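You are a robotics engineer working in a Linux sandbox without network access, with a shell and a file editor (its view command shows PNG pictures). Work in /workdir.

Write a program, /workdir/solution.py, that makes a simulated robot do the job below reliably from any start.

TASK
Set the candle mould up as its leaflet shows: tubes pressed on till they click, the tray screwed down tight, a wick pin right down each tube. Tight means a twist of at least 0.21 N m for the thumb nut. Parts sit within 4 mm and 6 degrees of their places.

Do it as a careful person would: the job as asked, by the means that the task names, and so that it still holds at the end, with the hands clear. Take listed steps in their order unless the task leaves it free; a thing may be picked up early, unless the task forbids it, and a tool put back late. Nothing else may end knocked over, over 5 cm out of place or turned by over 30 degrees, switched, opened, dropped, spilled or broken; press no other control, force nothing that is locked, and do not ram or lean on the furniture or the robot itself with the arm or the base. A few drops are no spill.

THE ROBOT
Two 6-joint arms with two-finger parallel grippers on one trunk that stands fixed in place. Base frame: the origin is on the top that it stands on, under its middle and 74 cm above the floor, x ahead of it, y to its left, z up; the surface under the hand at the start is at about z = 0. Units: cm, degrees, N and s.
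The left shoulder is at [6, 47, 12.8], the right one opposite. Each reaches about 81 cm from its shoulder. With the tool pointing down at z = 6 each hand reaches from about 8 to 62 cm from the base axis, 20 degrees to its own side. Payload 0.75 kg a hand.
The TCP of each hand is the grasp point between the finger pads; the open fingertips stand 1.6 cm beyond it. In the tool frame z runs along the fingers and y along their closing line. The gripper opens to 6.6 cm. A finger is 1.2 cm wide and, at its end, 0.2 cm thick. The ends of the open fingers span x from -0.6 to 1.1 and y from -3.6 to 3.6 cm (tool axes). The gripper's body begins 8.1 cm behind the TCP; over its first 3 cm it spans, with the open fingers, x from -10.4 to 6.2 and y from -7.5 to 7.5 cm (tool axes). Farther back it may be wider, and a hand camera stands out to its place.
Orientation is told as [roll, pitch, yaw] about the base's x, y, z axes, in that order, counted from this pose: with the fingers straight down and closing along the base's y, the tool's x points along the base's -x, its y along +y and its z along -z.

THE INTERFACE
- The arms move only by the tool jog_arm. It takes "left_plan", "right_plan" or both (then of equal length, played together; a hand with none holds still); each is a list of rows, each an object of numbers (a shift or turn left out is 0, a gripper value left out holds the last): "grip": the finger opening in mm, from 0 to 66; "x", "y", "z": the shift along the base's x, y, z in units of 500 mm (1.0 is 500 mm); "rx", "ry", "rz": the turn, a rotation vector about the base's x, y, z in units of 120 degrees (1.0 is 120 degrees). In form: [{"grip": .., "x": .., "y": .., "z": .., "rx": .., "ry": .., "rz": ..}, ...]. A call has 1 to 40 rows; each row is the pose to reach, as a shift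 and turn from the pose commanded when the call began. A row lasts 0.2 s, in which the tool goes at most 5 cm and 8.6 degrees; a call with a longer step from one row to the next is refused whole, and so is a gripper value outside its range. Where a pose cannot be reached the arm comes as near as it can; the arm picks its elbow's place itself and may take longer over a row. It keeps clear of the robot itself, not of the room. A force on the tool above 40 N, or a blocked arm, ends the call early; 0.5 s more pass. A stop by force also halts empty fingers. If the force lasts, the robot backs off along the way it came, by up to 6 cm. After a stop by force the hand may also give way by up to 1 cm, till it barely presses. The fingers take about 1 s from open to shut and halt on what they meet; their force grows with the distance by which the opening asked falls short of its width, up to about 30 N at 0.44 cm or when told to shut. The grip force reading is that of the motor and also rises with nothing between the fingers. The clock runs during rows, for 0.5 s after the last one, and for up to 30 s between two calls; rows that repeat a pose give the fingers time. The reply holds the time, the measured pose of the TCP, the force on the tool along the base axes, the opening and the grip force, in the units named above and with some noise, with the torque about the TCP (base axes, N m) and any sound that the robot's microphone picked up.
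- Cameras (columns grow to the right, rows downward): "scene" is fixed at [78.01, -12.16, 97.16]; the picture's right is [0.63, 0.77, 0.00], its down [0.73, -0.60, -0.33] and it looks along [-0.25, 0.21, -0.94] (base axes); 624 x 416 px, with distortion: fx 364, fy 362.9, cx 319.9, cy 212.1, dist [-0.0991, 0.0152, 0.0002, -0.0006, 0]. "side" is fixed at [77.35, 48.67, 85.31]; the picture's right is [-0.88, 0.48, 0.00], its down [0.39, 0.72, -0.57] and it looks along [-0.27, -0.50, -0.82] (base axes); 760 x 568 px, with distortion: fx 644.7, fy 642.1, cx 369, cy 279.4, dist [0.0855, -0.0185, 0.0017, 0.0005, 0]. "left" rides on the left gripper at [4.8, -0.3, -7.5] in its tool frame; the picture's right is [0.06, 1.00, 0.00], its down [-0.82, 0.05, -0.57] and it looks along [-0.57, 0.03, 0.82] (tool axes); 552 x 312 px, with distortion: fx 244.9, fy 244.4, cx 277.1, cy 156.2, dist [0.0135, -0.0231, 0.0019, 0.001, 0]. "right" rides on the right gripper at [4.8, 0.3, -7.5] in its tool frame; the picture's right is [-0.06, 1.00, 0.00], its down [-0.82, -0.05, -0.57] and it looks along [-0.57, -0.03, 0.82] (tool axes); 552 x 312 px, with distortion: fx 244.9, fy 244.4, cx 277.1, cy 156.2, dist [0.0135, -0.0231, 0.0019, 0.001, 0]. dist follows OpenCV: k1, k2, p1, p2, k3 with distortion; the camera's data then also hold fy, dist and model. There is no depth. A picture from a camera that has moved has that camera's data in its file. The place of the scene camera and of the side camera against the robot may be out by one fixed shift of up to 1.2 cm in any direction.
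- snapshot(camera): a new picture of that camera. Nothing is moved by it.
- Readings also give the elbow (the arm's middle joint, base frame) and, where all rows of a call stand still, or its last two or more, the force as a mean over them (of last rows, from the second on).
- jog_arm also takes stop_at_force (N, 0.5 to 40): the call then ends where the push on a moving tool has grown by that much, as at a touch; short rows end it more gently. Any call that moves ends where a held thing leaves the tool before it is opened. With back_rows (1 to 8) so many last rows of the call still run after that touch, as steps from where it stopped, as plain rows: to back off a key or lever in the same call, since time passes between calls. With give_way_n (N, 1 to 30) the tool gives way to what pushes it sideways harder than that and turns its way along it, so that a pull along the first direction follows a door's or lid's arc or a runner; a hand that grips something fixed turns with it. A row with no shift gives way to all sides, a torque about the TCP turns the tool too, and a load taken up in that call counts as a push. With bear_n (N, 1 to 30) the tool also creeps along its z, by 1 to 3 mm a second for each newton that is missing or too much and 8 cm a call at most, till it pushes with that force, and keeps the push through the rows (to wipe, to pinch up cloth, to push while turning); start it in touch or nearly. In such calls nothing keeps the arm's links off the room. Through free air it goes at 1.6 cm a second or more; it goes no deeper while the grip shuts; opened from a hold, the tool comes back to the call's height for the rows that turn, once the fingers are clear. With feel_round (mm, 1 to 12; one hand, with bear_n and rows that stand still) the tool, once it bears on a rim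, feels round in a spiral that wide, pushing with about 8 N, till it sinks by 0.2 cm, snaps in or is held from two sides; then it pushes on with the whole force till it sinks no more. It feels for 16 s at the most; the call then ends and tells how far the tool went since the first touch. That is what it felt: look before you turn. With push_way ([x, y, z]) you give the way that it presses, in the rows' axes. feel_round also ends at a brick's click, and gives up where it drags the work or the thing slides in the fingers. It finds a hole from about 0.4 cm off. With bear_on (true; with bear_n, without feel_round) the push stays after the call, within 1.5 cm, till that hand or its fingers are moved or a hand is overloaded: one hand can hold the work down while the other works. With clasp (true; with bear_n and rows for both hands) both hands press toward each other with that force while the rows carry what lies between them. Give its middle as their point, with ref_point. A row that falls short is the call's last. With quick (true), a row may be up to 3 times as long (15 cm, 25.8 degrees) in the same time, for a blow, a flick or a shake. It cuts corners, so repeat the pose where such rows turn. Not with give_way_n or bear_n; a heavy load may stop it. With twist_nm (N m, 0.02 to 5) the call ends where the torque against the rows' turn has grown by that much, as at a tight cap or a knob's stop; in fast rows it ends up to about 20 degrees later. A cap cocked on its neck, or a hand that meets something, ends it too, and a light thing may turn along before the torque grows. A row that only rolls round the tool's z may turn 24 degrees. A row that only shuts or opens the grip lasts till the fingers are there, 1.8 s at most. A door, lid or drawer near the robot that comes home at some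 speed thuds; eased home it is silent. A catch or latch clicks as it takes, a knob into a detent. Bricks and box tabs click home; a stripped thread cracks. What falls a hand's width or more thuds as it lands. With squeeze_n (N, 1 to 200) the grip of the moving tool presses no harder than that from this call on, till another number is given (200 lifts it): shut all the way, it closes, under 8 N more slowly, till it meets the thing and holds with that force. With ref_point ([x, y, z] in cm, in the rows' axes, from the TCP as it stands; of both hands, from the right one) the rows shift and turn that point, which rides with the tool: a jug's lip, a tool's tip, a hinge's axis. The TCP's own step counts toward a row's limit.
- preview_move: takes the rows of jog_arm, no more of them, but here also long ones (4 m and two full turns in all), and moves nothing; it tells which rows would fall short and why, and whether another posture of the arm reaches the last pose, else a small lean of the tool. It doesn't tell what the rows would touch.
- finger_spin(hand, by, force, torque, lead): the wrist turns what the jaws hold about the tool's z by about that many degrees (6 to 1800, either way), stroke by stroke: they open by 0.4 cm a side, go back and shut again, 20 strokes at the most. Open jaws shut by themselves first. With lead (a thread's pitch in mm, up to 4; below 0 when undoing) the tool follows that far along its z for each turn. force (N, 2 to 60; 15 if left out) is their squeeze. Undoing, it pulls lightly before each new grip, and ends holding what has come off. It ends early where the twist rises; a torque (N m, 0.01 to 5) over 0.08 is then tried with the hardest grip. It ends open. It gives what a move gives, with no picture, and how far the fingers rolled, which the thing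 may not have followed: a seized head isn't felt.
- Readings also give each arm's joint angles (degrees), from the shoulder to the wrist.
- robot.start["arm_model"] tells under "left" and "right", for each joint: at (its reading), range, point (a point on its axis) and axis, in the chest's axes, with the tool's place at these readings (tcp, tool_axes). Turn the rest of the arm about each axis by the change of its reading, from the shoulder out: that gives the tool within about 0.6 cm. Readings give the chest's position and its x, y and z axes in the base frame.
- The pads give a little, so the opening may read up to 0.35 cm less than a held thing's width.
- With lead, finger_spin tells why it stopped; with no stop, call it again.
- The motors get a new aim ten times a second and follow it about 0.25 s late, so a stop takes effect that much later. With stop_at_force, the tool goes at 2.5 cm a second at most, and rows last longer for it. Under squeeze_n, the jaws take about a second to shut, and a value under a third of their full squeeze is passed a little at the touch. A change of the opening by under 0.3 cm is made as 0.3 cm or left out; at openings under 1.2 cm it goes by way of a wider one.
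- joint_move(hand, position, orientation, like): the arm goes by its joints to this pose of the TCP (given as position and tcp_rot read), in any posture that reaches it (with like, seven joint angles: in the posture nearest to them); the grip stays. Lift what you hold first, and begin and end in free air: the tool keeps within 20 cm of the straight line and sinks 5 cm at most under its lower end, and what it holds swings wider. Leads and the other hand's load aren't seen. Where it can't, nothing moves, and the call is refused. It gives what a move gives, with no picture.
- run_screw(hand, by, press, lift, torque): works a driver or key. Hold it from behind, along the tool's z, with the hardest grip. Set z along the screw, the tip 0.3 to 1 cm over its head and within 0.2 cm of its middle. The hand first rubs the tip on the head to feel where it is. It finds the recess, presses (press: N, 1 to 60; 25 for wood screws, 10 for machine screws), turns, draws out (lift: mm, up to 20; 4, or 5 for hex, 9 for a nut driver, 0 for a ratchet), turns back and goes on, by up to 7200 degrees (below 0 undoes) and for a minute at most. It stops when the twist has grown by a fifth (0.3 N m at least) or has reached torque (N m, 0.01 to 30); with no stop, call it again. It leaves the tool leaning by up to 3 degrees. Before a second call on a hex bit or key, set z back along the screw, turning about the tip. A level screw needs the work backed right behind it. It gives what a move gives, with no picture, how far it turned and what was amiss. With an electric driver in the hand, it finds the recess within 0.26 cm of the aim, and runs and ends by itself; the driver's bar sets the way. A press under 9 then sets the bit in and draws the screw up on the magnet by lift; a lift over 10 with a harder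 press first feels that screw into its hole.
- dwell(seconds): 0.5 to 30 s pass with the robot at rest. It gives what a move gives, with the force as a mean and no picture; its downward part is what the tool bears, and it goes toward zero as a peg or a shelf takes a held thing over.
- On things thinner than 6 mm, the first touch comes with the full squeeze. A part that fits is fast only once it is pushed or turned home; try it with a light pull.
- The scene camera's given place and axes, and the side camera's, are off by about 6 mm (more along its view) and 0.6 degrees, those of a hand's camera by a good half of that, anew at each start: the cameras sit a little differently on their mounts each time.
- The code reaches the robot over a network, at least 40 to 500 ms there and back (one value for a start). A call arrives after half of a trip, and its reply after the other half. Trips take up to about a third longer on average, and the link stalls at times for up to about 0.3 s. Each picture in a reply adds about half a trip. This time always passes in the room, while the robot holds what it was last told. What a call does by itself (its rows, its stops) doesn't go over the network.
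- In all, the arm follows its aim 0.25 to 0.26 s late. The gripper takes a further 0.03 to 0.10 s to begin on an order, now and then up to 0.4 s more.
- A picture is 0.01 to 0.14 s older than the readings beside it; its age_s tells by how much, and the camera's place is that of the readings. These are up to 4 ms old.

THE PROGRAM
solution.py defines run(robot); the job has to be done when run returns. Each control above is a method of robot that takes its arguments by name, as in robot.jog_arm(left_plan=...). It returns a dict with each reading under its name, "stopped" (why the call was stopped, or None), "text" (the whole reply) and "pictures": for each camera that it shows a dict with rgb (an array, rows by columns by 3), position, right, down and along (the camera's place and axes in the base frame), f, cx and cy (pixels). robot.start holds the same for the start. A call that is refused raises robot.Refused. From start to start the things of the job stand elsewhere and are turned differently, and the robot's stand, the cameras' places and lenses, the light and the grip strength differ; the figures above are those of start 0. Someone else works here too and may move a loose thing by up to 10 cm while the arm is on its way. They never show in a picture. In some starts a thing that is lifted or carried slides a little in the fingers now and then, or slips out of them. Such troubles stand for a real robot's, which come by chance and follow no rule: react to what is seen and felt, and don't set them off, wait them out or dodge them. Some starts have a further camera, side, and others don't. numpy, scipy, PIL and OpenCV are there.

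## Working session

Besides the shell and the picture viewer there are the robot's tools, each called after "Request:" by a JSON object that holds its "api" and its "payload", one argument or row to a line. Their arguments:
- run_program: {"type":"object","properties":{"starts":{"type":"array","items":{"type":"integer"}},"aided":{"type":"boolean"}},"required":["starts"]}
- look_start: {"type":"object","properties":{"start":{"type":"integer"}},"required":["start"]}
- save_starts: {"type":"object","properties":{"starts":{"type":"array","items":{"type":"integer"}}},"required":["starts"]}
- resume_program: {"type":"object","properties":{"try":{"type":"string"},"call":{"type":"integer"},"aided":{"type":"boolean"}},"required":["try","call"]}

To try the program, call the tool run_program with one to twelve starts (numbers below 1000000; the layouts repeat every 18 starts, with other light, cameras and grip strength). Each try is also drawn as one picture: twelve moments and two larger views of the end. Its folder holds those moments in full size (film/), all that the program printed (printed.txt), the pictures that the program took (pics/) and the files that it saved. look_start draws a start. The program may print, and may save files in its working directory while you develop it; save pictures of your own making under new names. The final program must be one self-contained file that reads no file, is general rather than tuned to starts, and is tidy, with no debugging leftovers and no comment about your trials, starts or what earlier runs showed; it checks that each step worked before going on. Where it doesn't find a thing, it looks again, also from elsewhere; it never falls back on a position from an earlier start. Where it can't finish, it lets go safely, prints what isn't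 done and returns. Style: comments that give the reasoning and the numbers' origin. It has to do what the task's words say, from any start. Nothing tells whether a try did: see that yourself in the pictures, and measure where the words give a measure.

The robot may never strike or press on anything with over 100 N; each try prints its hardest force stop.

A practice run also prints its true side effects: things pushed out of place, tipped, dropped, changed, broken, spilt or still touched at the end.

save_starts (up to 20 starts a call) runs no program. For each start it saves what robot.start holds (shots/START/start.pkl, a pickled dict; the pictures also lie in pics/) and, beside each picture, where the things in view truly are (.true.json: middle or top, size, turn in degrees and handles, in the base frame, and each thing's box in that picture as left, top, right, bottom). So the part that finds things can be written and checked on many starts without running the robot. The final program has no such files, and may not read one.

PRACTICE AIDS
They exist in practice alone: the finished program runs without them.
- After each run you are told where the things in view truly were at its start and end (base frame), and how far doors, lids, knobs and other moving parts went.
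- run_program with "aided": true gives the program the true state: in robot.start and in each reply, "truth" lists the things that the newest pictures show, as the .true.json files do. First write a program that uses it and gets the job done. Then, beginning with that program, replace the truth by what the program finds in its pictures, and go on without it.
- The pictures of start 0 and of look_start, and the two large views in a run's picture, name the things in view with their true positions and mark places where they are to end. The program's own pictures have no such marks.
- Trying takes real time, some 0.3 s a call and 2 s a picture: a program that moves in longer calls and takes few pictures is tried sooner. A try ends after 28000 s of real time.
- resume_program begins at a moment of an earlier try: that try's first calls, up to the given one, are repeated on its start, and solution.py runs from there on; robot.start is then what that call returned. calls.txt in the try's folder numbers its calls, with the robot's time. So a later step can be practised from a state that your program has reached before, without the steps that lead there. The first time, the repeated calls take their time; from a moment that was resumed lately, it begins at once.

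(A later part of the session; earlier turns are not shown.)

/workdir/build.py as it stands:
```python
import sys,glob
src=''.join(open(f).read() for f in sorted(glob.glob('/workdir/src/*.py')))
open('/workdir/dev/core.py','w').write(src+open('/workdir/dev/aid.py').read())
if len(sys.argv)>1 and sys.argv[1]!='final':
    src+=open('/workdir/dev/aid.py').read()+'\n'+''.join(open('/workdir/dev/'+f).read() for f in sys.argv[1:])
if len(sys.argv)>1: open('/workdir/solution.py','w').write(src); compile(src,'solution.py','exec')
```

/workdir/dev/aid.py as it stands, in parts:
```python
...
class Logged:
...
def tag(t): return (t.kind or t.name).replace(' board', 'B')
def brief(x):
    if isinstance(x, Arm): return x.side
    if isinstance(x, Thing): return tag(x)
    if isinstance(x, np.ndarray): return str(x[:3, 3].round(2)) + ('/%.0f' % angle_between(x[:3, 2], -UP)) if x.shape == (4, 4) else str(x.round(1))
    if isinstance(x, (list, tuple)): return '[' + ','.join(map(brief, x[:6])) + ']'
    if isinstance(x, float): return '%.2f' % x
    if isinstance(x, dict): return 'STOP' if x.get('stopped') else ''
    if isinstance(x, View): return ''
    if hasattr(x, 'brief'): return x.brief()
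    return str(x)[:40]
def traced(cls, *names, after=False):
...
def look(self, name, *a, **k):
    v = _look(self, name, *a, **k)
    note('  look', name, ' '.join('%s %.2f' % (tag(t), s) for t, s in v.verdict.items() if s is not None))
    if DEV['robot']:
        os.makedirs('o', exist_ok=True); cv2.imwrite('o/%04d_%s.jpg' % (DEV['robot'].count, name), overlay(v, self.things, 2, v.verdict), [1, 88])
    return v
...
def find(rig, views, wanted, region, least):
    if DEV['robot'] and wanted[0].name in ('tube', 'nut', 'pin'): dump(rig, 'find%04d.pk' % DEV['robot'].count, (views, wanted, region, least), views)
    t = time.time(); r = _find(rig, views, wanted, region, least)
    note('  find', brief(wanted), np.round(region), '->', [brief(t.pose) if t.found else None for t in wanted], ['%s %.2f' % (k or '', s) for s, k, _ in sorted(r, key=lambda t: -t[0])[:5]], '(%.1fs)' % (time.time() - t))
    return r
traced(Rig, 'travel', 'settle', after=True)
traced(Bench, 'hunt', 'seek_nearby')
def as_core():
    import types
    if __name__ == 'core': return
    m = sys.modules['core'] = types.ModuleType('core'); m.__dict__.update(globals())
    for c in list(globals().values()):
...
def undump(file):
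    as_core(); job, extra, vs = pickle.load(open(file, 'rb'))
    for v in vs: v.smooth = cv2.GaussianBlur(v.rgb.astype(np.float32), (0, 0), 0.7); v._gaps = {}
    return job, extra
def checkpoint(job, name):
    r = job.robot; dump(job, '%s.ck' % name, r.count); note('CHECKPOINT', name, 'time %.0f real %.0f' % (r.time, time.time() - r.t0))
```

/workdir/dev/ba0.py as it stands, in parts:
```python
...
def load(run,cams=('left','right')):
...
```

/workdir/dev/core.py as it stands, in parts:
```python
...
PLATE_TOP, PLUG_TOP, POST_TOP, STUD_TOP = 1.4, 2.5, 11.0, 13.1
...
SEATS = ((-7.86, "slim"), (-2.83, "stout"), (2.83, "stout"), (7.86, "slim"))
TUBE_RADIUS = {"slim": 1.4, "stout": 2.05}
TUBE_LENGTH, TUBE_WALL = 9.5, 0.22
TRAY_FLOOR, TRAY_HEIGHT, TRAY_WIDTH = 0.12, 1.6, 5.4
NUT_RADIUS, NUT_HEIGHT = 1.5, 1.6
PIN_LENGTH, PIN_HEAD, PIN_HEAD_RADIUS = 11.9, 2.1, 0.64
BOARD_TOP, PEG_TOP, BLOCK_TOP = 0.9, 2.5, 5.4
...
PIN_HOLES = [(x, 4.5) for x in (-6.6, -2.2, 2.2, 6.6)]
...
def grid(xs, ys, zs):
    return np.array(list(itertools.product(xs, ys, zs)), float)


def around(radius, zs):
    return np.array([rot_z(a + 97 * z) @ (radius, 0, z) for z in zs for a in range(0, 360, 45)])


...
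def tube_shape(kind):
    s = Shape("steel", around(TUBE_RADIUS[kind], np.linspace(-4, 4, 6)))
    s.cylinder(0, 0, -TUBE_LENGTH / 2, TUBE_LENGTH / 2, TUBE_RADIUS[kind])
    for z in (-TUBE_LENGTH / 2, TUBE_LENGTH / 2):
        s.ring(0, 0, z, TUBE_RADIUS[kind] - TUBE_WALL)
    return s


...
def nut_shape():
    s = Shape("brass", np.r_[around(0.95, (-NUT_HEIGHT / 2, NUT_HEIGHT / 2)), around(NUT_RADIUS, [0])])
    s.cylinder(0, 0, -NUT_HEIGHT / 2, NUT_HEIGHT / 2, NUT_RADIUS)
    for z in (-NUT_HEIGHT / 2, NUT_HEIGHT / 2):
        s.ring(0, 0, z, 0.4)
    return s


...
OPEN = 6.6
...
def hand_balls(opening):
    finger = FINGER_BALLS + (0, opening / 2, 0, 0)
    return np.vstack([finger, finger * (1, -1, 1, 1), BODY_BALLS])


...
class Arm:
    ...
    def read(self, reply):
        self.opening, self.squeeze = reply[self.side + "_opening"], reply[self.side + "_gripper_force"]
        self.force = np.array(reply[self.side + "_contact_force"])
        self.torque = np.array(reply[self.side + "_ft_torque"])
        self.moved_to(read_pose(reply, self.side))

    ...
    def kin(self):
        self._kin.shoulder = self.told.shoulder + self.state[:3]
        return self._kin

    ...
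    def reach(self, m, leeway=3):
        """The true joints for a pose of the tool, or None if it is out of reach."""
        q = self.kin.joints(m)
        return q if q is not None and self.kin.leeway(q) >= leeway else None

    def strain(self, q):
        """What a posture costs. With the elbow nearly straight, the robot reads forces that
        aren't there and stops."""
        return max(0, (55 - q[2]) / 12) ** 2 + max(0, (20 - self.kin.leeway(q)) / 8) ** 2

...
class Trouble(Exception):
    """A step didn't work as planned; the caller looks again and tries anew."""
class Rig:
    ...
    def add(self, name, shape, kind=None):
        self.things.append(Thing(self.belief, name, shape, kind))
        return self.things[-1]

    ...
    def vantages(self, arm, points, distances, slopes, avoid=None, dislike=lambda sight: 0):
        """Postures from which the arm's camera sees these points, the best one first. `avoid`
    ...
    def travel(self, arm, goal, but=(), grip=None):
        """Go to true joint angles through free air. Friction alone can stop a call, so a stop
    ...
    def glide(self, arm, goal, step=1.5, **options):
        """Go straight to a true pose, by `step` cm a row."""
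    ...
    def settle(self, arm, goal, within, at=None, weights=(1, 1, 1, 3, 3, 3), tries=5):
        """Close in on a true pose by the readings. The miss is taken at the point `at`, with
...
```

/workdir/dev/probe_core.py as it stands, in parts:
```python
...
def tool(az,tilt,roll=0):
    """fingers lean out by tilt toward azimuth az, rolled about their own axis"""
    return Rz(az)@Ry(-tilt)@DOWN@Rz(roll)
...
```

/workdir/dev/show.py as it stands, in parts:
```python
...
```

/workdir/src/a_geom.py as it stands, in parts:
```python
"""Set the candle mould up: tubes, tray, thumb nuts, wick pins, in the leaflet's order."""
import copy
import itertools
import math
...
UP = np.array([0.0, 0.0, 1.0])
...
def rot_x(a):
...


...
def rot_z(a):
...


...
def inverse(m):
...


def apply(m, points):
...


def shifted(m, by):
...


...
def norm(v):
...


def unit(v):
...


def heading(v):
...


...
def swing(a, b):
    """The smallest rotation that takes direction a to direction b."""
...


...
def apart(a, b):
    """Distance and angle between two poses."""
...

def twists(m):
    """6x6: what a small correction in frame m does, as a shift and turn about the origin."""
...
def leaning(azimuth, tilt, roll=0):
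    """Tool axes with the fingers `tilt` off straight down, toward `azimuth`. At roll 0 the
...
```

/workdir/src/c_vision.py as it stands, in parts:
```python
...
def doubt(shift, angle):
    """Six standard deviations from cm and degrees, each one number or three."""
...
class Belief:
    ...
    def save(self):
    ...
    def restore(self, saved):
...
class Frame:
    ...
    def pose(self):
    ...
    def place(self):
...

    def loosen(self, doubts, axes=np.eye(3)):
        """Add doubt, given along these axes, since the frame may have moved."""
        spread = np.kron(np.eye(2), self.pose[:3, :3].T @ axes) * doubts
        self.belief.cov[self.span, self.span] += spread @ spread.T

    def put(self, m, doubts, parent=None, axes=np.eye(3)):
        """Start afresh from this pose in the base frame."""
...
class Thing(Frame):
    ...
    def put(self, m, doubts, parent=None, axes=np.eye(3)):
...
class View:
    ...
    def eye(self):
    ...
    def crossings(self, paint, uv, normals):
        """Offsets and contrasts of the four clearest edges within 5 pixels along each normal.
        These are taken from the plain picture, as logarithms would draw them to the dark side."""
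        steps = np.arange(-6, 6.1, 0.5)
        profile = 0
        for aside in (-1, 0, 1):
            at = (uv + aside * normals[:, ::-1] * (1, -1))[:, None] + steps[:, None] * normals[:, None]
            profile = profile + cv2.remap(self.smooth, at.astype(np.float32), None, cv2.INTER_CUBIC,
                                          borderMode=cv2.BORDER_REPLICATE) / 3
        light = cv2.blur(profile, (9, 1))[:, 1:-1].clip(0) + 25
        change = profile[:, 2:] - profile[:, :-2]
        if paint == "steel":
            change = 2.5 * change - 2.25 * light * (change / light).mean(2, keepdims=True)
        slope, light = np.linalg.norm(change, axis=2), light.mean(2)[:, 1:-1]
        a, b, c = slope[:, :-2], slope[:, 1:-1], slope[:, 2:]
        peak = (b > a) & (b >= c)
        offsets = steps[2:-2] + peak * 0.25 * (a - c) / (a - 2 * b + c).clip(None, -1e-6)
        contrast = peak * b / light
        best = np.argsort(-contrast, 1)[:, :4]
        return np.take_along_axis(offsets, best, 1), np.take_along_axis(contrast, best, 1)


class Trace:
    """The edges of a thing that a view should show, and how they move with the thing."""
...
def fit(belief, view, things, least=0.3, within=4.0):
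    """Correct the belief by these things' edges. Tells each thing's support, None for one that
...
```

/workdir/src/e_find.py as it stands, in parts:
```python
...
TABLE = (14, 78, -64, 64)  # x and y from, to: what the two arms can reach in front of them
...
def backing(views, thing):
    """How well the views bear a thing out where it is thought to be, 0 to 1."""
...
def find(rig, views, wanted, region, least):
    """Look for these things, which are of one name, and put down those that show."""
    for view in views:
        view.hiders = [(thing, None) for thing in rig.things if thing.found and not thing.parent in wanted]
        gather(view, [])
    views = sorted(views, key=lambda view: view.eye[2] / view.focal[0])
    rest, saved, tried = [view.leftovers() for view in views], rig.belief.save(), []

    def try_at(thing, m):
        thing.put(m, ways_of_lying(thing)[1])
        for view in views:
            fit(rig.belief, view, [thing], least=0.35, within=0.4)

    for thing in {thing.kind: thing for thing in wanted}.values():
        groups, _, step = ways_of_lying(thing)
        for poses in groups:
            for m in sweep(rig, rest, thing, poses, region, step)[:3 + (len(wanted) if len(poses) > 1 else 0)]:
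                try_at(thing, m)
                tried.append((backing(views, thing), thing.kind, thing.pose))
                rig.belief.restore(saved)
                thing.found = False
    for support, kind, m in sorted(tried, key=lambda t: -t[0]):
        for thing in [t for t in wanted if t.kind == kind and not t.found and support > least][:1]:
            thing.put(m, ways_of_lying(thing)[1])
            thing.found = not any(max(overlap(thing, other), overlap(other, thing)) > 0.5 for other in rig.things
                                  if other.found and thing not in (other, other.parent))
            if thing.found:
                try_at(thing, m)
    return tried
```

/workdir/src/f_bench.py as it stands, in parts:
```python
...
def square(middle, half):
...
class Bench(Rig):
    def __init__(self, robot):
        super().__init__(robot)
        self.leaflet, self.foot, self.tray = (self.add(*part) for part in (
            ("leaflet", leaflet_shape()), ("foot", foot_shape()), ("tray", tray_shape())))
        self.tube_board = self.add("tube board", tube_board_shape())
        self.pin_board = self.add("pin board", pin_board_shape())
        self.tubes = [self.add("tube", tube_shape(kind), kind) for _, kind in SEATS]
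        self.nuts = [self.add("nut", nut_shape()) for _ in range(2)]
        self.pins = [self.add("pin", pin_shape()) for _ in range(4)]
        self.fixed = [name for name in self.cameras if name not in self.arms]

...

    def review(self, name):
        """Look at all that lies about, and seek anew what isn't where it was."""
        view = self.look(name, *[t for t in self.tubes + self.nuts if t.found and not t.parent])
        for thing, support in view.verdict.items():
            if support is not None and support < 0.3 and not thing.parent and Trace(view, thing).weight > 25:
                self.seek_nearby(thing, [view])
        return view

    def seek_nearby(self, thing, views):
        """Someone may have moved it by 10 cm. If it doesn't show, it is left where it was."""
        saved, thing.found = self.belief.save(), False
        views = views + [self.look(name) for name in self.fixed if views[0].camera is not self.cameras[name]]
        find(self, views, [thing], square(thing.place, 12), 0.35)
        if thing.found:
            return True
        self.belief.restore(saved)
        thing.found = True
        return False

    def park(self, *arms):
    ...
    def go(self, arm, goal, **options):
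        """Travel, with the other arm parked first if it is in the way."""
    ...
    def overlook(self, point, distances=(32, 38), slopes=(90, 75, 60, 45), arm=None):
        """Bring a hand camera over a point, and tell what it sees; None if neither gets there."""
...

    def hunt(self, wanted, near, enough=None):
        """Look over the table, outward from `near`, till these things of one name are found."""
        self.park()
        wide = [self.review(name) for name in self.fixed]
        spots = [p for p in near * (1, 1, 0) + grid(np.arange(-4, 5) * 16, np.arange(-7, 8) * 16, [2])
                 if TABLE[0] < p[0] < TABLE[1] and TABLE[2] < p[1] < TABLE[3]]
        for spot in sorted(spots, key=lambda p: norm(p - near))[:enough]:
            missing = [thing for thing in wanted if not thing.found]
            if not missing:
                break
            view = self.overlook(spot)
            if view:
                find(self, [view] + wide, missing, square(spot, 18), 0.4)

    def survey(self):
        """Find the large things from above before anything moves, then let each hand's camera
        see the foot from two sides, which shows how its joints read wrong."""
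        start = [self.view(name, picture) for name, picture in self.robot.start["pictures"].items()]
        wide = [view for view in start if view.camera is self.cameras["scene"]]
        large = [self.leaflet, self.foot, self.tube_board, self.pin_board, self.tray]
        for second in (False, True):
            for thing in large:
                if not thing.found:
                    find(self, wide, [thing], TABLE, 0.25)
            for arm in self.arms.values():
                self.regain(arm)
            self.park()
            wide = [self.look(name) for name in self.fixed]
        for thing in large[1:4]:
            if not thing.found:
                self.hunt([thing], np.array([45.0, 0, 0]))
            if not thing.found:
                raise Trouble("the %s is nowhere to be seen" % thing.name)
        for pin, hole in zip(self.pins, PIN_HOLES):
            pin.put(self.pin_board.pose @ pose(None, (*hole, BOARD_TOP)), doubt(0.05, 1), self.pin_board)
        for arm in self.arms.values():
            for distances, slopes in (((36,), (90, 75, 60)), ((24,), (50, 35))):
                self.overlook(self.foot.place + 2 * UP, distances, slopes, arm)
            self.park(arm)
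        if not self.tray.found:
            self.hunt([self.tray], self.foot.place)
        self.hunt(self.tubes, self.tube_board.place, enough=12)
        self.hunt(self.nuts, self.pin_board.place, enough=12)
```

View /workdir/view/a.png

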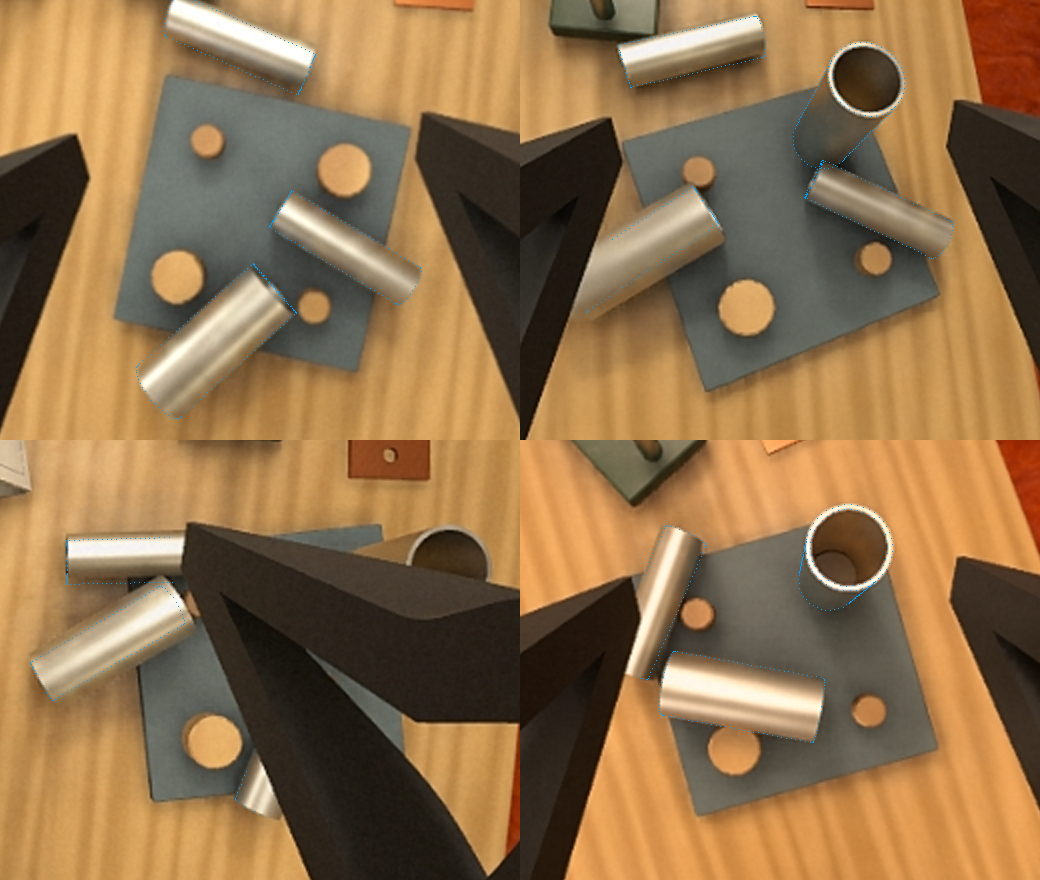

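```bash
cd /workdir; python3 - <<'E'
p='src/c_vision.py'; s=open(p).read()
s=s.replace("change = 2.5 * change - 2.25 * light *","change = 2 * change - 1.4 * light *")
open(p,'w').write(s)
p='src/e_find.py'; s=open(p).read()
s=s.replace("    for support, kind, m in sorted(tried, key=lambda t: -t[0]):","""    # A slim tube's outline fits the bright part of a stout one, but not the other way round.
    for support, kind, m in sorted(tried, key=lambda t: -t[0] * (1.2 if t[1] == "stout" else 1)):""")
open(p,'w').write(s)
p='src/f_bench.py'; s=open(p).read()
s=s.replace('''        self.tubes = [self.add("tube", tube_shape(kind), kind) for _, kind in SEATS]
        self.nuts = [self.add("nut", nut_shape()) for _ in range(2)]
''','''        # One more than there are of each kind, so that a mistaken one doesn't crowd out a true one.
        self.tubes = [self.add("tube", tube_shape(kind), kind) for kind in ("slim", "stout") * 3]
        self.nuts = [self.add("nut", nut_shape()) for _ in range(3)]
''')
i=s.index('    def review'); j=s.index('    def seek_nearby')
s=s[:i]+'''    def review(self, name):
        """Look, and seek anew the landmarks that aren't where they were."""
        view = self.look(name)
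        for thing, support in view.verdict.items():
            if support is not None and support < 0.3 and not thing.parent and Trace(view, thing).weight > 30:
                self.seek_nearby(thing, [view])
        return view

'''+s[j:]
s=s.replace("find(self, views, [thing], square(thing.place, 12), 0.35)","find(self, views, [thing], square(thing.place, 12), 0.4)")
i=s.index('    def hunt'); j=s.index('    def survey')
s=s[:i]+'''    def hunt(self, pool, near, enough):
        """Look over the table, outward from `near`, for things of one name till `enough` holds.
        What was known of the loose ones in sight is dropped: they roll, or someone moves them."""
        wide = [self.review(name) for name in self.fixed]
        spots = [p for p in near * (1, 1, 0) + grid(np.arange(-4, 5) * 18, np.arange(-7, 8) * 18, [2])
                 if TABLE[0] < p[0] < TABLE[1] and TABLE[2] < p[1] < TABLE[3]]
        for thing in pool:
            thing.found = thing.found and (thing.parent is not None or np.abs(thing.place - near)[:2].max() > 15)
        for spot in sorted(spots, key=lambda p: norm(p - near)):
            view = self.overlook(spot)
            if view:
                find(self, [view] + wide, [thing for thing in pool if not thing.found], square(spot, 18), 0.33)
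                if enough():
                    return
        raise Trouble("no %s is to be seen" % pool[0].name)

'''+s[j:]
i=s.index('        for thing in large[1:4]:')
s=s[:i]+'''        for thing in large[1:]:
            if not thing.found:
                self.hunt([thing], self.foot.place if self.foot.found else np.array([45.0, 0, 0]), lambda: thing.found)
        for pin, hole in zip(self.pins, PIN_HOLES):
            pin.put(self.pin_board.pose @ pose(None, (*hole, BOARD_TOP)), doubt(0.05, 1), self.pin_board)
        for arm in self.arms.values():
            for distances, slopes in (((36,), (90, 75, 60)), ((24,), (50, 35))):
                self.overlook(self.foot.place + 2 * UP, distances, slopes, arm)
            self.park(arm)
'''
s=s.replace("find(self, wide, [thing], TABLE, 0.25)","find(self, wide, [thing], TABLE, 0.35)")
open(p,'w').write(s)
E
cat > src/g_plan.py <<'E'


# ---------------------------------------------------------------------------------------------
# Choosing how to take a thing: the grip has to suit both where it lies and where it is to go.
# ---------------------------------------------------------------------------------------------
PAD_MIDDLE = 0.3  # the pads' middle along the tool's x
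HOVER = 7.0  # from this far off the hand takes a last look
SPINS = [pose(rot_z(a)) for a in range(0, 360, 15)]
FLIP = pose(rot_x(180))


def grip_at(point, tilt, roll, depth, azimuth=0):
    """The tool in a thing's frame, with this point of it between the pads, `depth` beyond the TCP."""
    return pose(leaning(azimuth, tilt, roll), point) @ pose(None, (-PAD_MIDDLE, 0, -depth))


def grips(thing):
    """Pairs of a cost and a grip. A grip's tilt is the one that it will have on the mould."""
    if thing.name == "tube":  # pressing is the harder for the wrist, the more it is tilted
        return [((tilt / 60) ** 2 + (2.5 - z) / 3 + (0.5 if roll == 0 else 0), grip_at((0, 0, z), tilt, roll, 0.5))
                for tilt in (25, 35, 45, 55, 65, 75) for roll in (0, 180) for z in (2.5, 0.5)]
    raise NotImplementedError


def width(thing):
    return 2 * {"tube": TUBE_RADIUS.get(thing.kind), "nut": NUT_RADIUS, "pin": PIN_HEAD_RADIUS,
                "tray": TRAY_WIDTH / 2}[thing.name]


def likenesses(thing, m):
    """The poses in which the thing looks just as it does in this one."""
    if thing.name == "tray":
        return [m, m @ SPINS[12]]
    if abs(m[2, 2]) < 0.99:  # let one of them have the hand straight above
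        m = m @ pose(rot_z(heading(-m[2, :2])))
    return [m @ flip @ spin for flip in (np.eye(4), FLIP)[:1 if thing.name == "pin" else 2] for spin in SPINS]


Stance = collections.namedtuple("Stance", "cost pose way")  # the tool there; its way to and fro
Plan = collections.namedtuple("Plan", "cost arm thing take give")


class Planner(Bench):
    def crowding(self, arm, poses, parts, but):
        """What it costs to be so near to things. The farther a part of the arm is from the
        fingertips, the more room it needs."""
        joints = [arm.reach(m, 0) for m in poses]
        if any(q is None for q in joints):
            return np.inf
        balls = np.array([arm.balls(q, parts) for q in joints])
        need = 0.25 + 0.1 * np.linalg.norm(balls[0, :, :3] - poses[0][:3, 3], axis=1)
        soft = [thing for thing in self.tubes + self.nuts if thing.parent is None]
        gaps = self.gaps(arm, balls, but, alone=True, soft=soft)
        tight = (2 - gaps / need).clip(0) ** 2
        return np.inf if gaps.min() < 0 else tight.max() + 0.05 * tight.sum() / len(poses)

    def stance(self, arm, poses, opening, rise, bound=np.inf, but=()):
        """The cheapest of these tool poses from which the hand can also go up by `rise`."""
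        options, parts, best = [], hand_balls(opening), Stance(bound, None, None)
        for m in poses:
            q = arm.reach(m) if m[2, 2] < 0.1 and abs(m[2, 1]) < 0.75 else None
            above = None if q is None else arm.reach(shifted(m, rise * UP))
            if above is not None:
                options.append((max(arm.strain(q), arm.strain(above)) + 4 * m[2, 1] ** 2, m))
        for cost, m in sorted(options, key=lambda option: option[0]):
            if cost < best.cost:
                cost += self.crowding(arm, [m], parts, but)
            for extra, way in enumerate((-m[:3, 2], unit(UP - m[:3, 2]), UP)):
                if cost + extra / 3 < best.cost:
                    path = [shifted(m, way * d) for d in (1.5, 3, 5, HOVER)]
                    total = cost + extra / 3 + self.crowding(arm, path, parts, but)
                    best = Stance(total, m, way) if total < best.cost else best
        return best

    def plan(self, thing, target, rises, arms=None, bound=np.inf):
        """The best way to bring a thing to the target, or None."""
        best, lying, ending = None, likenesses(thing, thing.pose), likenesses(thing, target)
        ending = [m for m in ending if m[2, 2] > 0]
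        for arm in sorted(arms or self.arms.values(), key=lambda arm: norm(arm.kin.shoulder - thing.place)):
            for cost, grip in sorted(grips(thing), key=lambda option: option[0]):
                take = self.stance(arm, [m @ grip for m in lying], min(OPEN, width(thing) + 1.6), rises[0], bound - cost)
                if take.pose is not None:
                    give = self.stance(arm, [m @ grip for m in ending], min(OPEN, width(thing) + 1), rises[1],
                                       bound - cost - take.cost, [thing])
                    if give.pose is not None:
                        bound = cost + take.cost + give.cost
                        best = Plan(bound, arm, thing, take, give)
        return best
E
cat > src/h_hand.py <<'E'


# ---------------------------------------------------------------------------------------------
# Taking a thing, and bringing it over its place.
# ---------------------------------------------------------------------------------------------
class Handler(Planner):
    def inspect(self, arm, thing):
        """From close by: is it there, and is a tube of the kind that it seemed? Tells which."""
        view, m = self.review(arm.side), thing.pose
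        kinds = [thing] + [t for t in self.tubes if thing in self.tubes and not t.found and t.kind != thing.kind][:1]
        saved, results, parent = self.belief.save(), [], thing.parent
        for kind, again in itertools.product(kinds, (False, True)):
            thing.found = False
            view.hiders = [(t, None) for t in self.things if t.found]
            lying = kind is not thing and abs(m[2, 2]) < 0.7
            kind.put(shifted(m, UP * (width(kind) - width(thing)) / 2 * lying),
                     doubt((1, 1, 0.25), (4, 4, 7)) if again else doubt((0.3, 0.3, 0.15), 3), parent)
            fit(self.belief, view, [kind])
            results.append((backing([view], kind), kind, self.belief.save()))
            self.belief.restore(saved)
            kind.found = False
        support, kind, state = max(results, key=lambda result: result[0])
        if support < 0.35:
            raise Trouble("the %s isn't where it seemed to be" % thing.name)
        self.belief.restore(state)
        kind.found = True
        return kind

    def take(self, plan, rise):
        arm, thing, way = plan.arm, plan.thing, plan.take.way
        was, grip = thing.pose, inverse(thing.pose) @ plan.take.pose
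        self.go(arm, arm.reach(shifted(plan.take.pose, HOVER * way), 0), grip=OPEN)
        if self.inspect(arm, thing) is not thing or (np.array(apart(was, thing.pose)) > (0.8, 8)).any():
            return False
        self.glide(arm, shifted(thing.pose @ grip, 3.5 * way), grip=min(OPEN, width(thing) + 1.6))
        thing.loosen(doubt(0.15, 1.5))
        if (self.look(arm.side, thing).verdict[thing] or 0) < 0.3:
            raise Trouble("the %s has moved" % thing.name)
        self.settle(arm, shifted(thing.pose @ grip, 3.5 * way), 0.3, tries=2)
        for back in (0.8, 0):
            if self.glide(arm, shifted(thing.pose @ grip, back * way), step=0.8)["stopped"]:
                raise Trouble("the hand met something on its way to the %s" % thing.name)
            self.settle(arm, shifted(thing.pose @ grip, back * way), 0.15, tries=2)
        self.grip(arm, 0)
        if not -0.45 < arm.opening - width(thing) < 0.25:
            raise Trouble("the fingers closed to %.1f cm on the %s" % (arm.opening, thing.name))
        # The pads centre it and square it up; along them it stays where it was.
        held = inverse(arm.pose) @ thing.pose
        across = held[:3, :3] @ grip[:3, 1]
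        held[:3, :3] = swing(across, (0, 1, 0)) @ held[:3, :3]
        held[1, 3] -= apply(held, grip[:3, 3])[1]
        thing.put(arm.pose @ held, doubt((0.25, 0.08, 0.25), (1.5, 3, 1.5)), arm, arm.pose[:3, :3])
        arm.load = thing
        self.checked(arm, self.glide(arm, shifted(arm.pose, rise * UP)))
        self.look_at_load(arm, [arm.side], 1)
        return True

    def checked(self, arm, reply):
        if arm.load and arm.opening < width(arm.load) - 0.5:
            raise Trouble("the %s slipped out of the fingers" % arm.load.name)
        return reply

    def look_at_load(self, arm, cameras, slid):
        """It may have slid along the pads or turned between them, by about `slid` times 3 mm."""
        axes, thing = arm.pose[:3, :3], arm.load
        for scale in (slid, 4):
            thing.loosen(doubt((0.3, 0.03, 0.3), (0.7, 4, 0.7)) * scale, axes, arm.pose[:3, 3])
            seen = [self.look(name, thing).verdict[thing] for name in cameras]
            if max(support or 0 for support in seen) > 0.45:
                return
        raise Trouble("the %s isn't in the fingers as it should be" % thing.name)

    def aligned(self, arm, target):
        """The tool's pose that puts its load there, turning a round one as little as can be."""
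        m = arm.load.pose
        if arm.load is self.tray:
            m = min(likenesses(self.tray, target), key=lambda option: apart(option, m)[1])
        else:
            m = pose(swing(m[:3, 2], target[:3, 2] * np.sign(m[2, 2])) @ m[:3, :3], target[:3, 3])
        return m @ inverse(arm.load.state)

    def bring(self, arm, target, rise):
        """Carry the load to `rise` above the target. Tells the way by which the hand can leave."""
        thing = arm.load
        poses = [m @ inverse(thing.state) for m in likenesses(thing, target)]
        give = self.stance(arm, poses, min(OPEN, width(thing) + 1), rise, but=[thing])
        if give.pose is None:
            raise Trouble("the %s can't be put in place as it is held" % thing.name)
        try:
            self.go(arm, arm.reach(shifted(give.pose, rise * UP), 0))
        finally:
            self.checked(arm, None)
        return give

    def watch(self, arm, points, poses, distances=(17, 21, 26)):
        """Have the other hand's camera look on, from across the own camera's line of sight and
        clear of these poses of the tool. Tells the cameras to use."""
        other, own = self.other(arm), unit((points.mean(0) - self.cameras[arm.side].place) * (1, 1, 0))
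        joints = [q for q in (arm.reach(m, 0) for m in poses) if q is not None]
        avoid = np.vstack([arm.balls(q, arm.parts(OPEN)) for q in joints + [arm.true]])
        for q in self.vantages(other, points, distances, (20, 35, 50), avoid, lambda sight: 1.5 * (sight @ own) ** 2):
            try:
                self.travel(other, q, grip=OPEN)
                return [other.side, arm.side]
            except Trouble:
                pass
        self.park(other)
        return [arm.side] + self.fixed

    def line_up(self, arm, cameras, target, height, point, within, lever):
        """Look and correct till the load's `point` is `height` over where it will be at the
        target, which is given in the foot's frame."""
        for _ in range(5):
            self.look_at_load(arm, cameras, 0.1)
            goal = shifted(self.aligned(arm, self.foot.pose @ target), height * UP)
            at = apply(goal @ arm.load.state, point)
            weights = 1, 1, 0.3, lever, lever, 13 if arm.load is self.tray else 0.3
            if self.settle(arm, goal, within, at, weights, tries=0) < within:
                return
            if apart(arm.pose, goal)[0] > 0.6:
                self.checked(arm, self.glide(arm, goal, step=0.8))
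            self.settle(arm, goal, 0.7 * within, at, weights)

    def let_go(self, arm, way, opening):
        self.grip(arm, opening)
        arm.load = None
        self.glide(arm, shifted(arm.pose, HOVER * way))
E
cat > src/i_job.py <<'E'


# ---------------------------------------------------------------------------------------------
# The job.
# ---------------------------------------------------------------------------------------------
def seat(k):
    return pose(None, (SEATS[k][0], 0, PLATE_TOP + TUBE_LENGTH / 2))


class Job(Handler):
    def __init__(self, robot):
        super().__init__(robot)
        self.seated = {}

    def choose_tube(self):
        best = None
        for tube in self.tubes:
            for k, (_, kind) in enumerate(SEATS):
                if tube.found and not tube.parent and tube.kind == kind and k not in self.seated:
                    plan = self.plan(tube, self.foot.pose @ seat(k), (6, 4), bound=best[0].cost if best else np.inf)
                    best = (plan, k) if plan else best
        if not best:
            raise Trouble("no tube can be reached")
        return best

    def fit_tube(self):
        kinds = [kind for k, (_, kind) in enumerate(SEATS) if k not in self.seated]

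        def loose():
            return [tube for tube in self.tubes if tube.found and not tube.parent and tube.kind in kinds]

        self.hunt(self.tubes, loose()[0].place if len(kinds) == 1 and loose() else self.tube_board.place, loose)
        for _ in range(3):
            plan, k = self.choose_tube()
            if self.take(plan, 6):
                break
        arm, tube = plan.arm, plan.thing
        give = self.bring(arm, self.foot.pose @ seat(k), 4)
        rim = apply(self.foot.pose, around(TUBE_RADIUS[tube.kind] + 0.1, [PLUG_TOP + 0.3]) + (SEATS[k][0], 0, 0))
        cameras = self.watch(arm, rim, [shifted(give.pose, d * give.way) for d in (0, HOVER)])
        self.look_at_load(arm, cameras, 1)
        end = (0, 0, -np.sign(tube.pose[2, 2]) * TUBE_LENGTH / 2)
        self.line_up(arm, cameras, seat(k), 1.6, end, 0.1, 4)
        return arm, tube, k, cameras, give
E
python3 - <<'E'
p='/workdir/src/a_geom.py'; s=open(p).read()
s=s.replace("import copy\n","import collections\nimport copy\n"); open(p,'w').write(s)
p='/workdir/src/c_vision.py'; s=open(p).read()
s=s.replace('''    def loosen(self, doubts, axes=np.eye(3)):
        """Add doubt, given along these axes, since the frame may have moved."""
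        spread = np.kron(np.eye(2), self.pose[:3, :3].T @ axes) * doubts
''','''    def loosen(self, doubts, axes=np.eye(3), pivot=None):
        """Add doubt, given along these axes and about this point, since the frame may have moved."""
        spread = twists(inverse(self.pose) @ pose(axes, self.place if pivot is None else pivot)) * doubts
''')
open(p,'w').write(s)
p='/workdir/dev/aid.py'; s=open(p).read()
s=s.replace("traced(Bench, 'hunt', 'seek_nearby')","""traced(Bench, 'hunt', 'seek_nearby')
traced(Rig, 'grip', after=True)
traced(Handler, 'take', 'bring', 'watch', 'line_up', 'let_go')
traced(Handler, 'inspect', after=True)
traced(Job, 'choose_tube', after=True)""")
s=s.replace("    if isinstance(x, Arm): return x.side","""    if isinstance(x, Arm): return x.side
    if isinstance(x, Plan): return 'Plan(%.1f %s %s take %.1f %s give %.1f %s)' % (x.cost, x.arm.side, tag(x.thing), x.take.cost, brief(x.take.pose), x.give.cost, brief(x.give.pose))""")
s=s.replace("    if isinstance(x, dict): return 'STOP' if x.get('stopped') else ''","    if isinstance(x, dict): return ('STOP ' if x.get('stopped') else '') + 'open %.2f %.2f' % (x['left_opening'], x['right_opening'])")
s+='''
def start_job(robot, ck=None):
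    if ck:
        job, count = undump(ck); robot = Logged(robot, count); job.robot = robot
        for a in job.arms.values(): a.read(robot.start) if 'left_opening' in robot.start else 0
    else: robot = Logged(robot); job = Job(robot)
    robot.rig = job
    return robot, job
'''
open(p,'w').write(s)
E
cat > dev/q2.py <<'E'
def run(robot):
    robot, job = start_job(robot)
    try:
        job.survey(); checkpoint(job, 'survey')
        job.tmp = job.fit_tube(); checkpoint(job, 'hover')
    except Exception: traceback.print_exc()
    finally: robot.save()
E
python3 build.py q2.py
```

```text
(no output)
```

Request:
{"api": "run_program", "payload": {
  "starts": [0,12]
}}

```text
start 0: the program ran to its end; ended at 113 s after 80 calls; force stops 0; side effects: taper tube1 is still touched; picture: runs/011_start0/film.png
truly, at the start (base frame, cm): candle mould foot middle [41.3, 5.1, 6.6], turned 88.0 degrees; pouring tray middle [55.4, 4.7, 0.8], turned 81.0 degrees; wick pin middle [41.2, 27.4, 6.9], turned 76.0 degrees; wick pin middle [42.3, 31.7, 6.9], turned 76.0 degrees; wick pin middle [43.3, 35.9, 6.9], turned 76.0 degrees; wick pin middle [44.4, 40.2, 6.9], turned 76.0 degrees; slim mould tube middle [52.3, -23.0, 2.3], turned 12.0 degrees; stout mould tube middle [54.3, -16.7, 5.7], turned 99.0 degrees; stout mould tube middle [48.0, -30.6, 3.0], turned 87.0 degrees; slim mould tube middle [42.7, -12.9, 1.4], turned 99.0 degrees; thumb nut middle [46.9, 23.8, 1.7], turned -101.0 degrees; thumb nut middle [48.9, 36.8, 1.7], turned -84.0 degrees; candle mould leaflet middle [19.3, 10.2, 13.3], turned 90.0 degrees; tube board middle [50.5, -21.9, 1.3], turned 99.0 degrees; wick pin board middle [47.2, 32.6, 2.7], turned 76.0 degrees
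truly, at the end (base frame, cm): candle mould foot middle [41.3, 5.1, 6.6], turned 88.0 degrees; pouring tray middle [55.4, 4.7, 0.8], turned 81.0 degrees; wick pin middle [41.2, 27.4, 6.9], turned 76.0 degrees; wick pin middle [42.3, 31.7, 6.9], turned 76.0 degrees; wick pin middle [43.3, 35.9, 6.9], turned 76.0 degrees; wick pin middle [44.4, 40.2, 6.9], turned 76.0 degrees; slim mould tube middle [52.3, -23.0, 2.3], turned 13.0 degrees; stout mould tube middle [41.2, 1.9, 7.7], turned 131.0 degrees; stout mould tube middle [48.0, -30.6, 3.0], turned 87.0 degrees; slim mould tube middle [42.7, -12.9, 1.4], turned 99.0 degrees; thumb nut middle [46.9, 23.8, 1.7], turned -101.0 degrees; thumb nut middle [48.9, 36.8, 1.7], turned -84.0 degrees; candle mould leaflet middle [19.3, 10.2, 13.3], turned 90.0 degrees; wick pin board middle [47.2, 32.6, 2.7], turned 76.0 degrees; tube board middle [50.5, -21.9, 1.3], turned 99.0 degrees

start 12: the program ran to its end; ended at 104 s after 52 calls; force stops 0; side effects: taper tube1 is still touched; picture: runs/011_start12/film.png
truly, at the start (base frame, cm): candle mould foot middle [44.8, 0.1, 6.6], turned 74.0 degrees; pouring tray middle [62.3, -2.3, 0.8], turned 86.0 degrees; wick pin middle [50.8, 21.0, 6.9], turned 94.0 degrees; wick pin middle [50.5, 25.4, 6.9], turned 94.0 degrees; wick pin middle [50.2, 29.8, 6.9], turned 94.0 degrees; wick pin middle [49.9, 34.2, 6.9], turned 94.0 degrees; slim mould tube middle [62.5, -32.7, 2.3], turned 44.0 degrees; stout mould tube middle [61.4, -26.7, 5.7], turned 73.0 degrees; stout mould tube middle [49.2, -26.0, 2.9], turned 72.0 degrees; slim mould tube middle [55.7, -25.8, 2.3], turned 162.0 degrees; thumb nut middle [61.6, 28.6, 1.7], turned -1.0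 degrees; thumb nut middle [45.5, 35.9, 1.2], turned 23.0 degrees; candle mould leaflet middle [22.5, -5.1, 13.3], turned 84.0 degrees; tube board middle [55.8, -29.6, 1.3], turned 73.0 degrees
truly, at the end (base frame, cm): candle mould foot middle [44.8, 0.1, 6.6], turned 74.0 degrees; pouring tray middle [62.3, -2.3, 0.8], turned 86.0 degrees; wick pin middle [50.8, 21.0, 6.9], turned 94.0 degrees; wick pin middle [50.5, 25.4, 6.9], turned 94.0 degrees; wick pin middle [50.2, 29.8, 6.9], turned 94.0 degrees; wick pin middle [49.9, 34.2, 6.9], turned 94.0 degrees; slim mould tube middle [62.4, -32.7, 2.3], turned 44.0 degrees; stout mould tube middle [44.2, -2.6, 7.7], turned 175.0 degrees; stout mould tube middle [49.2, -26.0, 2.9], turned 72.0 degrees; slim mould tube middle [55.7, -25.8, 2.3], turned 162.0 degrees; thumb nut middle [61.6, 28.6, 1.7], turned -1.0 degrees; thumb nut middle [45.5, 35.9, 1.2], turned 23.0 degrees; candle mould leaflet middle [22.5, -5.1, 13.3], turned 84.0 degrees; wick pin board middle [54.9, 27.8, 2.7], turned 94.0 degrees; tube board middle [55.8, -29.6, 1.3], turned 73.0 degrees
```

```bash
cd /workdir/runs; sed -n '/CHECKPOINT survey/,$p' 011_start0/notes.txt | cut -c1-200; python3 ../dev/show.py 2 .5 $(ls 011_start12/o/*.jpg | tail -9 | sed -n '1p;2p;8p;9p')
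```

```text
  21 CHECKPOINT survey time 52 real 52
  21 > hunt [slim,stout,slim,stout,slim,stout] [ 50.3 -22.5   0. ] <function Job.fit_tube.<locals>.loose at
  22   look scene foot 0.84 tray 0.81 tubeB 0.72 pinB 0.88
  23   look side foot 0.84 tray 0.87 tubeB 0.75 pinB 0.84
  24   travel right [ 20.6  24.1  58.2  25.7 106.9  44.4] -> None (1.7s)
  25   look right foot 0.92 tray 0.76 tubeB 0.66 pinB 0.81
  25   find [slim,stout,slim,stout,slim,stout] [ 32.  68. -40.  -4.] -> ['[ 52.41 -23.63   2.27]/89', '[ 54.35 -17.35   5.6 ]/180', '[ 42.68 -13.84   1.16]/89', '[ 48.03 -31.19   3.16]/91', None, None
  25   choose_tube -> [Plan(1.3 right stout take 1.1 [ 53.88 -17.35   8.43]/25 give 0.0 [40.7   1.48  8.98]/25),1] (0.6s)
  25 > take Plan(1.3 right stout take 1.1 [ 53.88 -17.35   8.43]/25 give 0.0 [40.7   1.48  8.98]/25) 6
  27   travel right [  39.9   25.    73.8  -17.5   63.  -134.6] -> None (6.8s)
  28   look right foot 0.68 tray 0.94 tubeB 0.92
  28   inspect right stout -> stout (0.7s)
  30   look right foot 0.74 tray 0.92 tubeB 0.90 stout 0.97
  30   settle right [ 52.34 -17.41  11.79]/25 0.30 -> 0.26 (0.0s)
  33   settle right [ 53.47 -17.41   9.33]/25 0.15 -> 0.03 (1.2s)
  36   settle right [ 53.8  -17.41   8.61]/25 0.15 -> 0.27 (1.0s)
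  37   grip right 0 -> open 6.61 4.03 (1.1s)
  39   look right tray 0.97 tubeB 0.88 stout 0.90
  39 > bring right [41.11  1.72  6.15]/180 4
  40   travel right [  59.2   38.5   53.9  -13.7   67.6 -146.1] -> None (2.2s)
  40 > watch right [[43.3  1.7  2.8]
 [42.6  3.2  2.8]
 [41.1  3.9  2.8]
 [39.6  3.3  2.8]
 [39.   1.7  2.8]
 [39.6  0.2  2.8]
 [41.1 -0.4  2.8]
 [42.6  0.2  2.8]] [[40.73  1.53  9.06]/24,[38.18  0.25 15.45]/24]
  42   travel left [  23.5   55.1   46.5   55.9   93.1 -161.3] -> None (7.2s)
  43   look left foot 0.76 stout 0.64
  44   look right foot 0.88 tray 0.72 tubeB 0.98 pinB 0.91 stout 0.81
  44 > line_up right [left,right] [-2.83  0.    6.15]/180 1.60 [0,0,-4.75] 0.10 4
  45   look left foot 0.78 stout 0.52
  46   look right foot 0.88 tray 0.89 tubeB 0.93 pinB 0.82 stout 0.89
  46   settle right [40.51  1.5  10.69]/23 0.10 [40.9  1.7  3. ] [1,1,0.30,4,4,0.30] -> 0.66 (0.0s)
  52   settle right [40.51  1.5  10.69]/23 0.07 [40.9  1.7  3. ] [1,1,0.30,4,4,0.30] -> 0.32 (4.7s)
  53   look left foot 0.76 stout 0.67
  54   look right foot 0.92 tray 0.93 tubeB 1.00 stout 0.69
  54   settle right [40.51  1.51 10.68]/22 0.10 [40.9  1.7  3. ] [1,1,0.30,4,4,0.30] -> 0.48 (0.0s)
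  59   settle right [40.51  1.51 10.68]/22 0.07 [40.9  1.7  3. ] [1,1,0.30,4,4,0.30] -> 0.16 (4.6s)
  60   look left foot 0.78 stout 0.53
  61   look right foot 0.93 tray 0.85 tubeB 0.96 stout 0.81
  61   settle right [40.52  1.5  10.69]/22 0.10 [40.9  1.7  3. ] [1,1,0.30,4,4,0.30] -> 0.37 (0.0s)
  66   settle right [40.52  1.5  10.69]/22 0.07 [40.9  1.7  3. ] [1,1,0.30,4,4,0.30] -> 0.25 (4.4s)
  67   look left foot 0.78 stout 0.62
  68   look right foot 0.97 tray 0.88 tubeB 1.00 stout 0.85
  68   settle right [40.52  1.48 10.68]/21 0.10 [40.9  1.7  3. ] [1,1,0.30,4,4,0.30] -> 0.47 (0.0s)
  73   settle right [40.52  1.48 10.68]/21 0.07 [40.9  1.7  3. ] [1,1,0.30,4,4,0.30] -> 0.26 (4.9s)
  74   look left foot 0.73 stout 0.57
  75   look right foot 0.98 tray 0.81 tubeB 1.00 stout 0.89
  75   settle right [40.55  1.45 10.69]/22 0.10 [40.9  1.7  3. ] [1,1,0.30,4,4,0.30] -> 0.34 (0.0s)
  80   settle right [40.55  1.45 10.69]/22 0.07 [40.9  1.7  3. ] [1,1,0.30,4,4,0.30] -> 0.20 (4.3s)
  80 CHECKPOINT hover time 113 real 121
```

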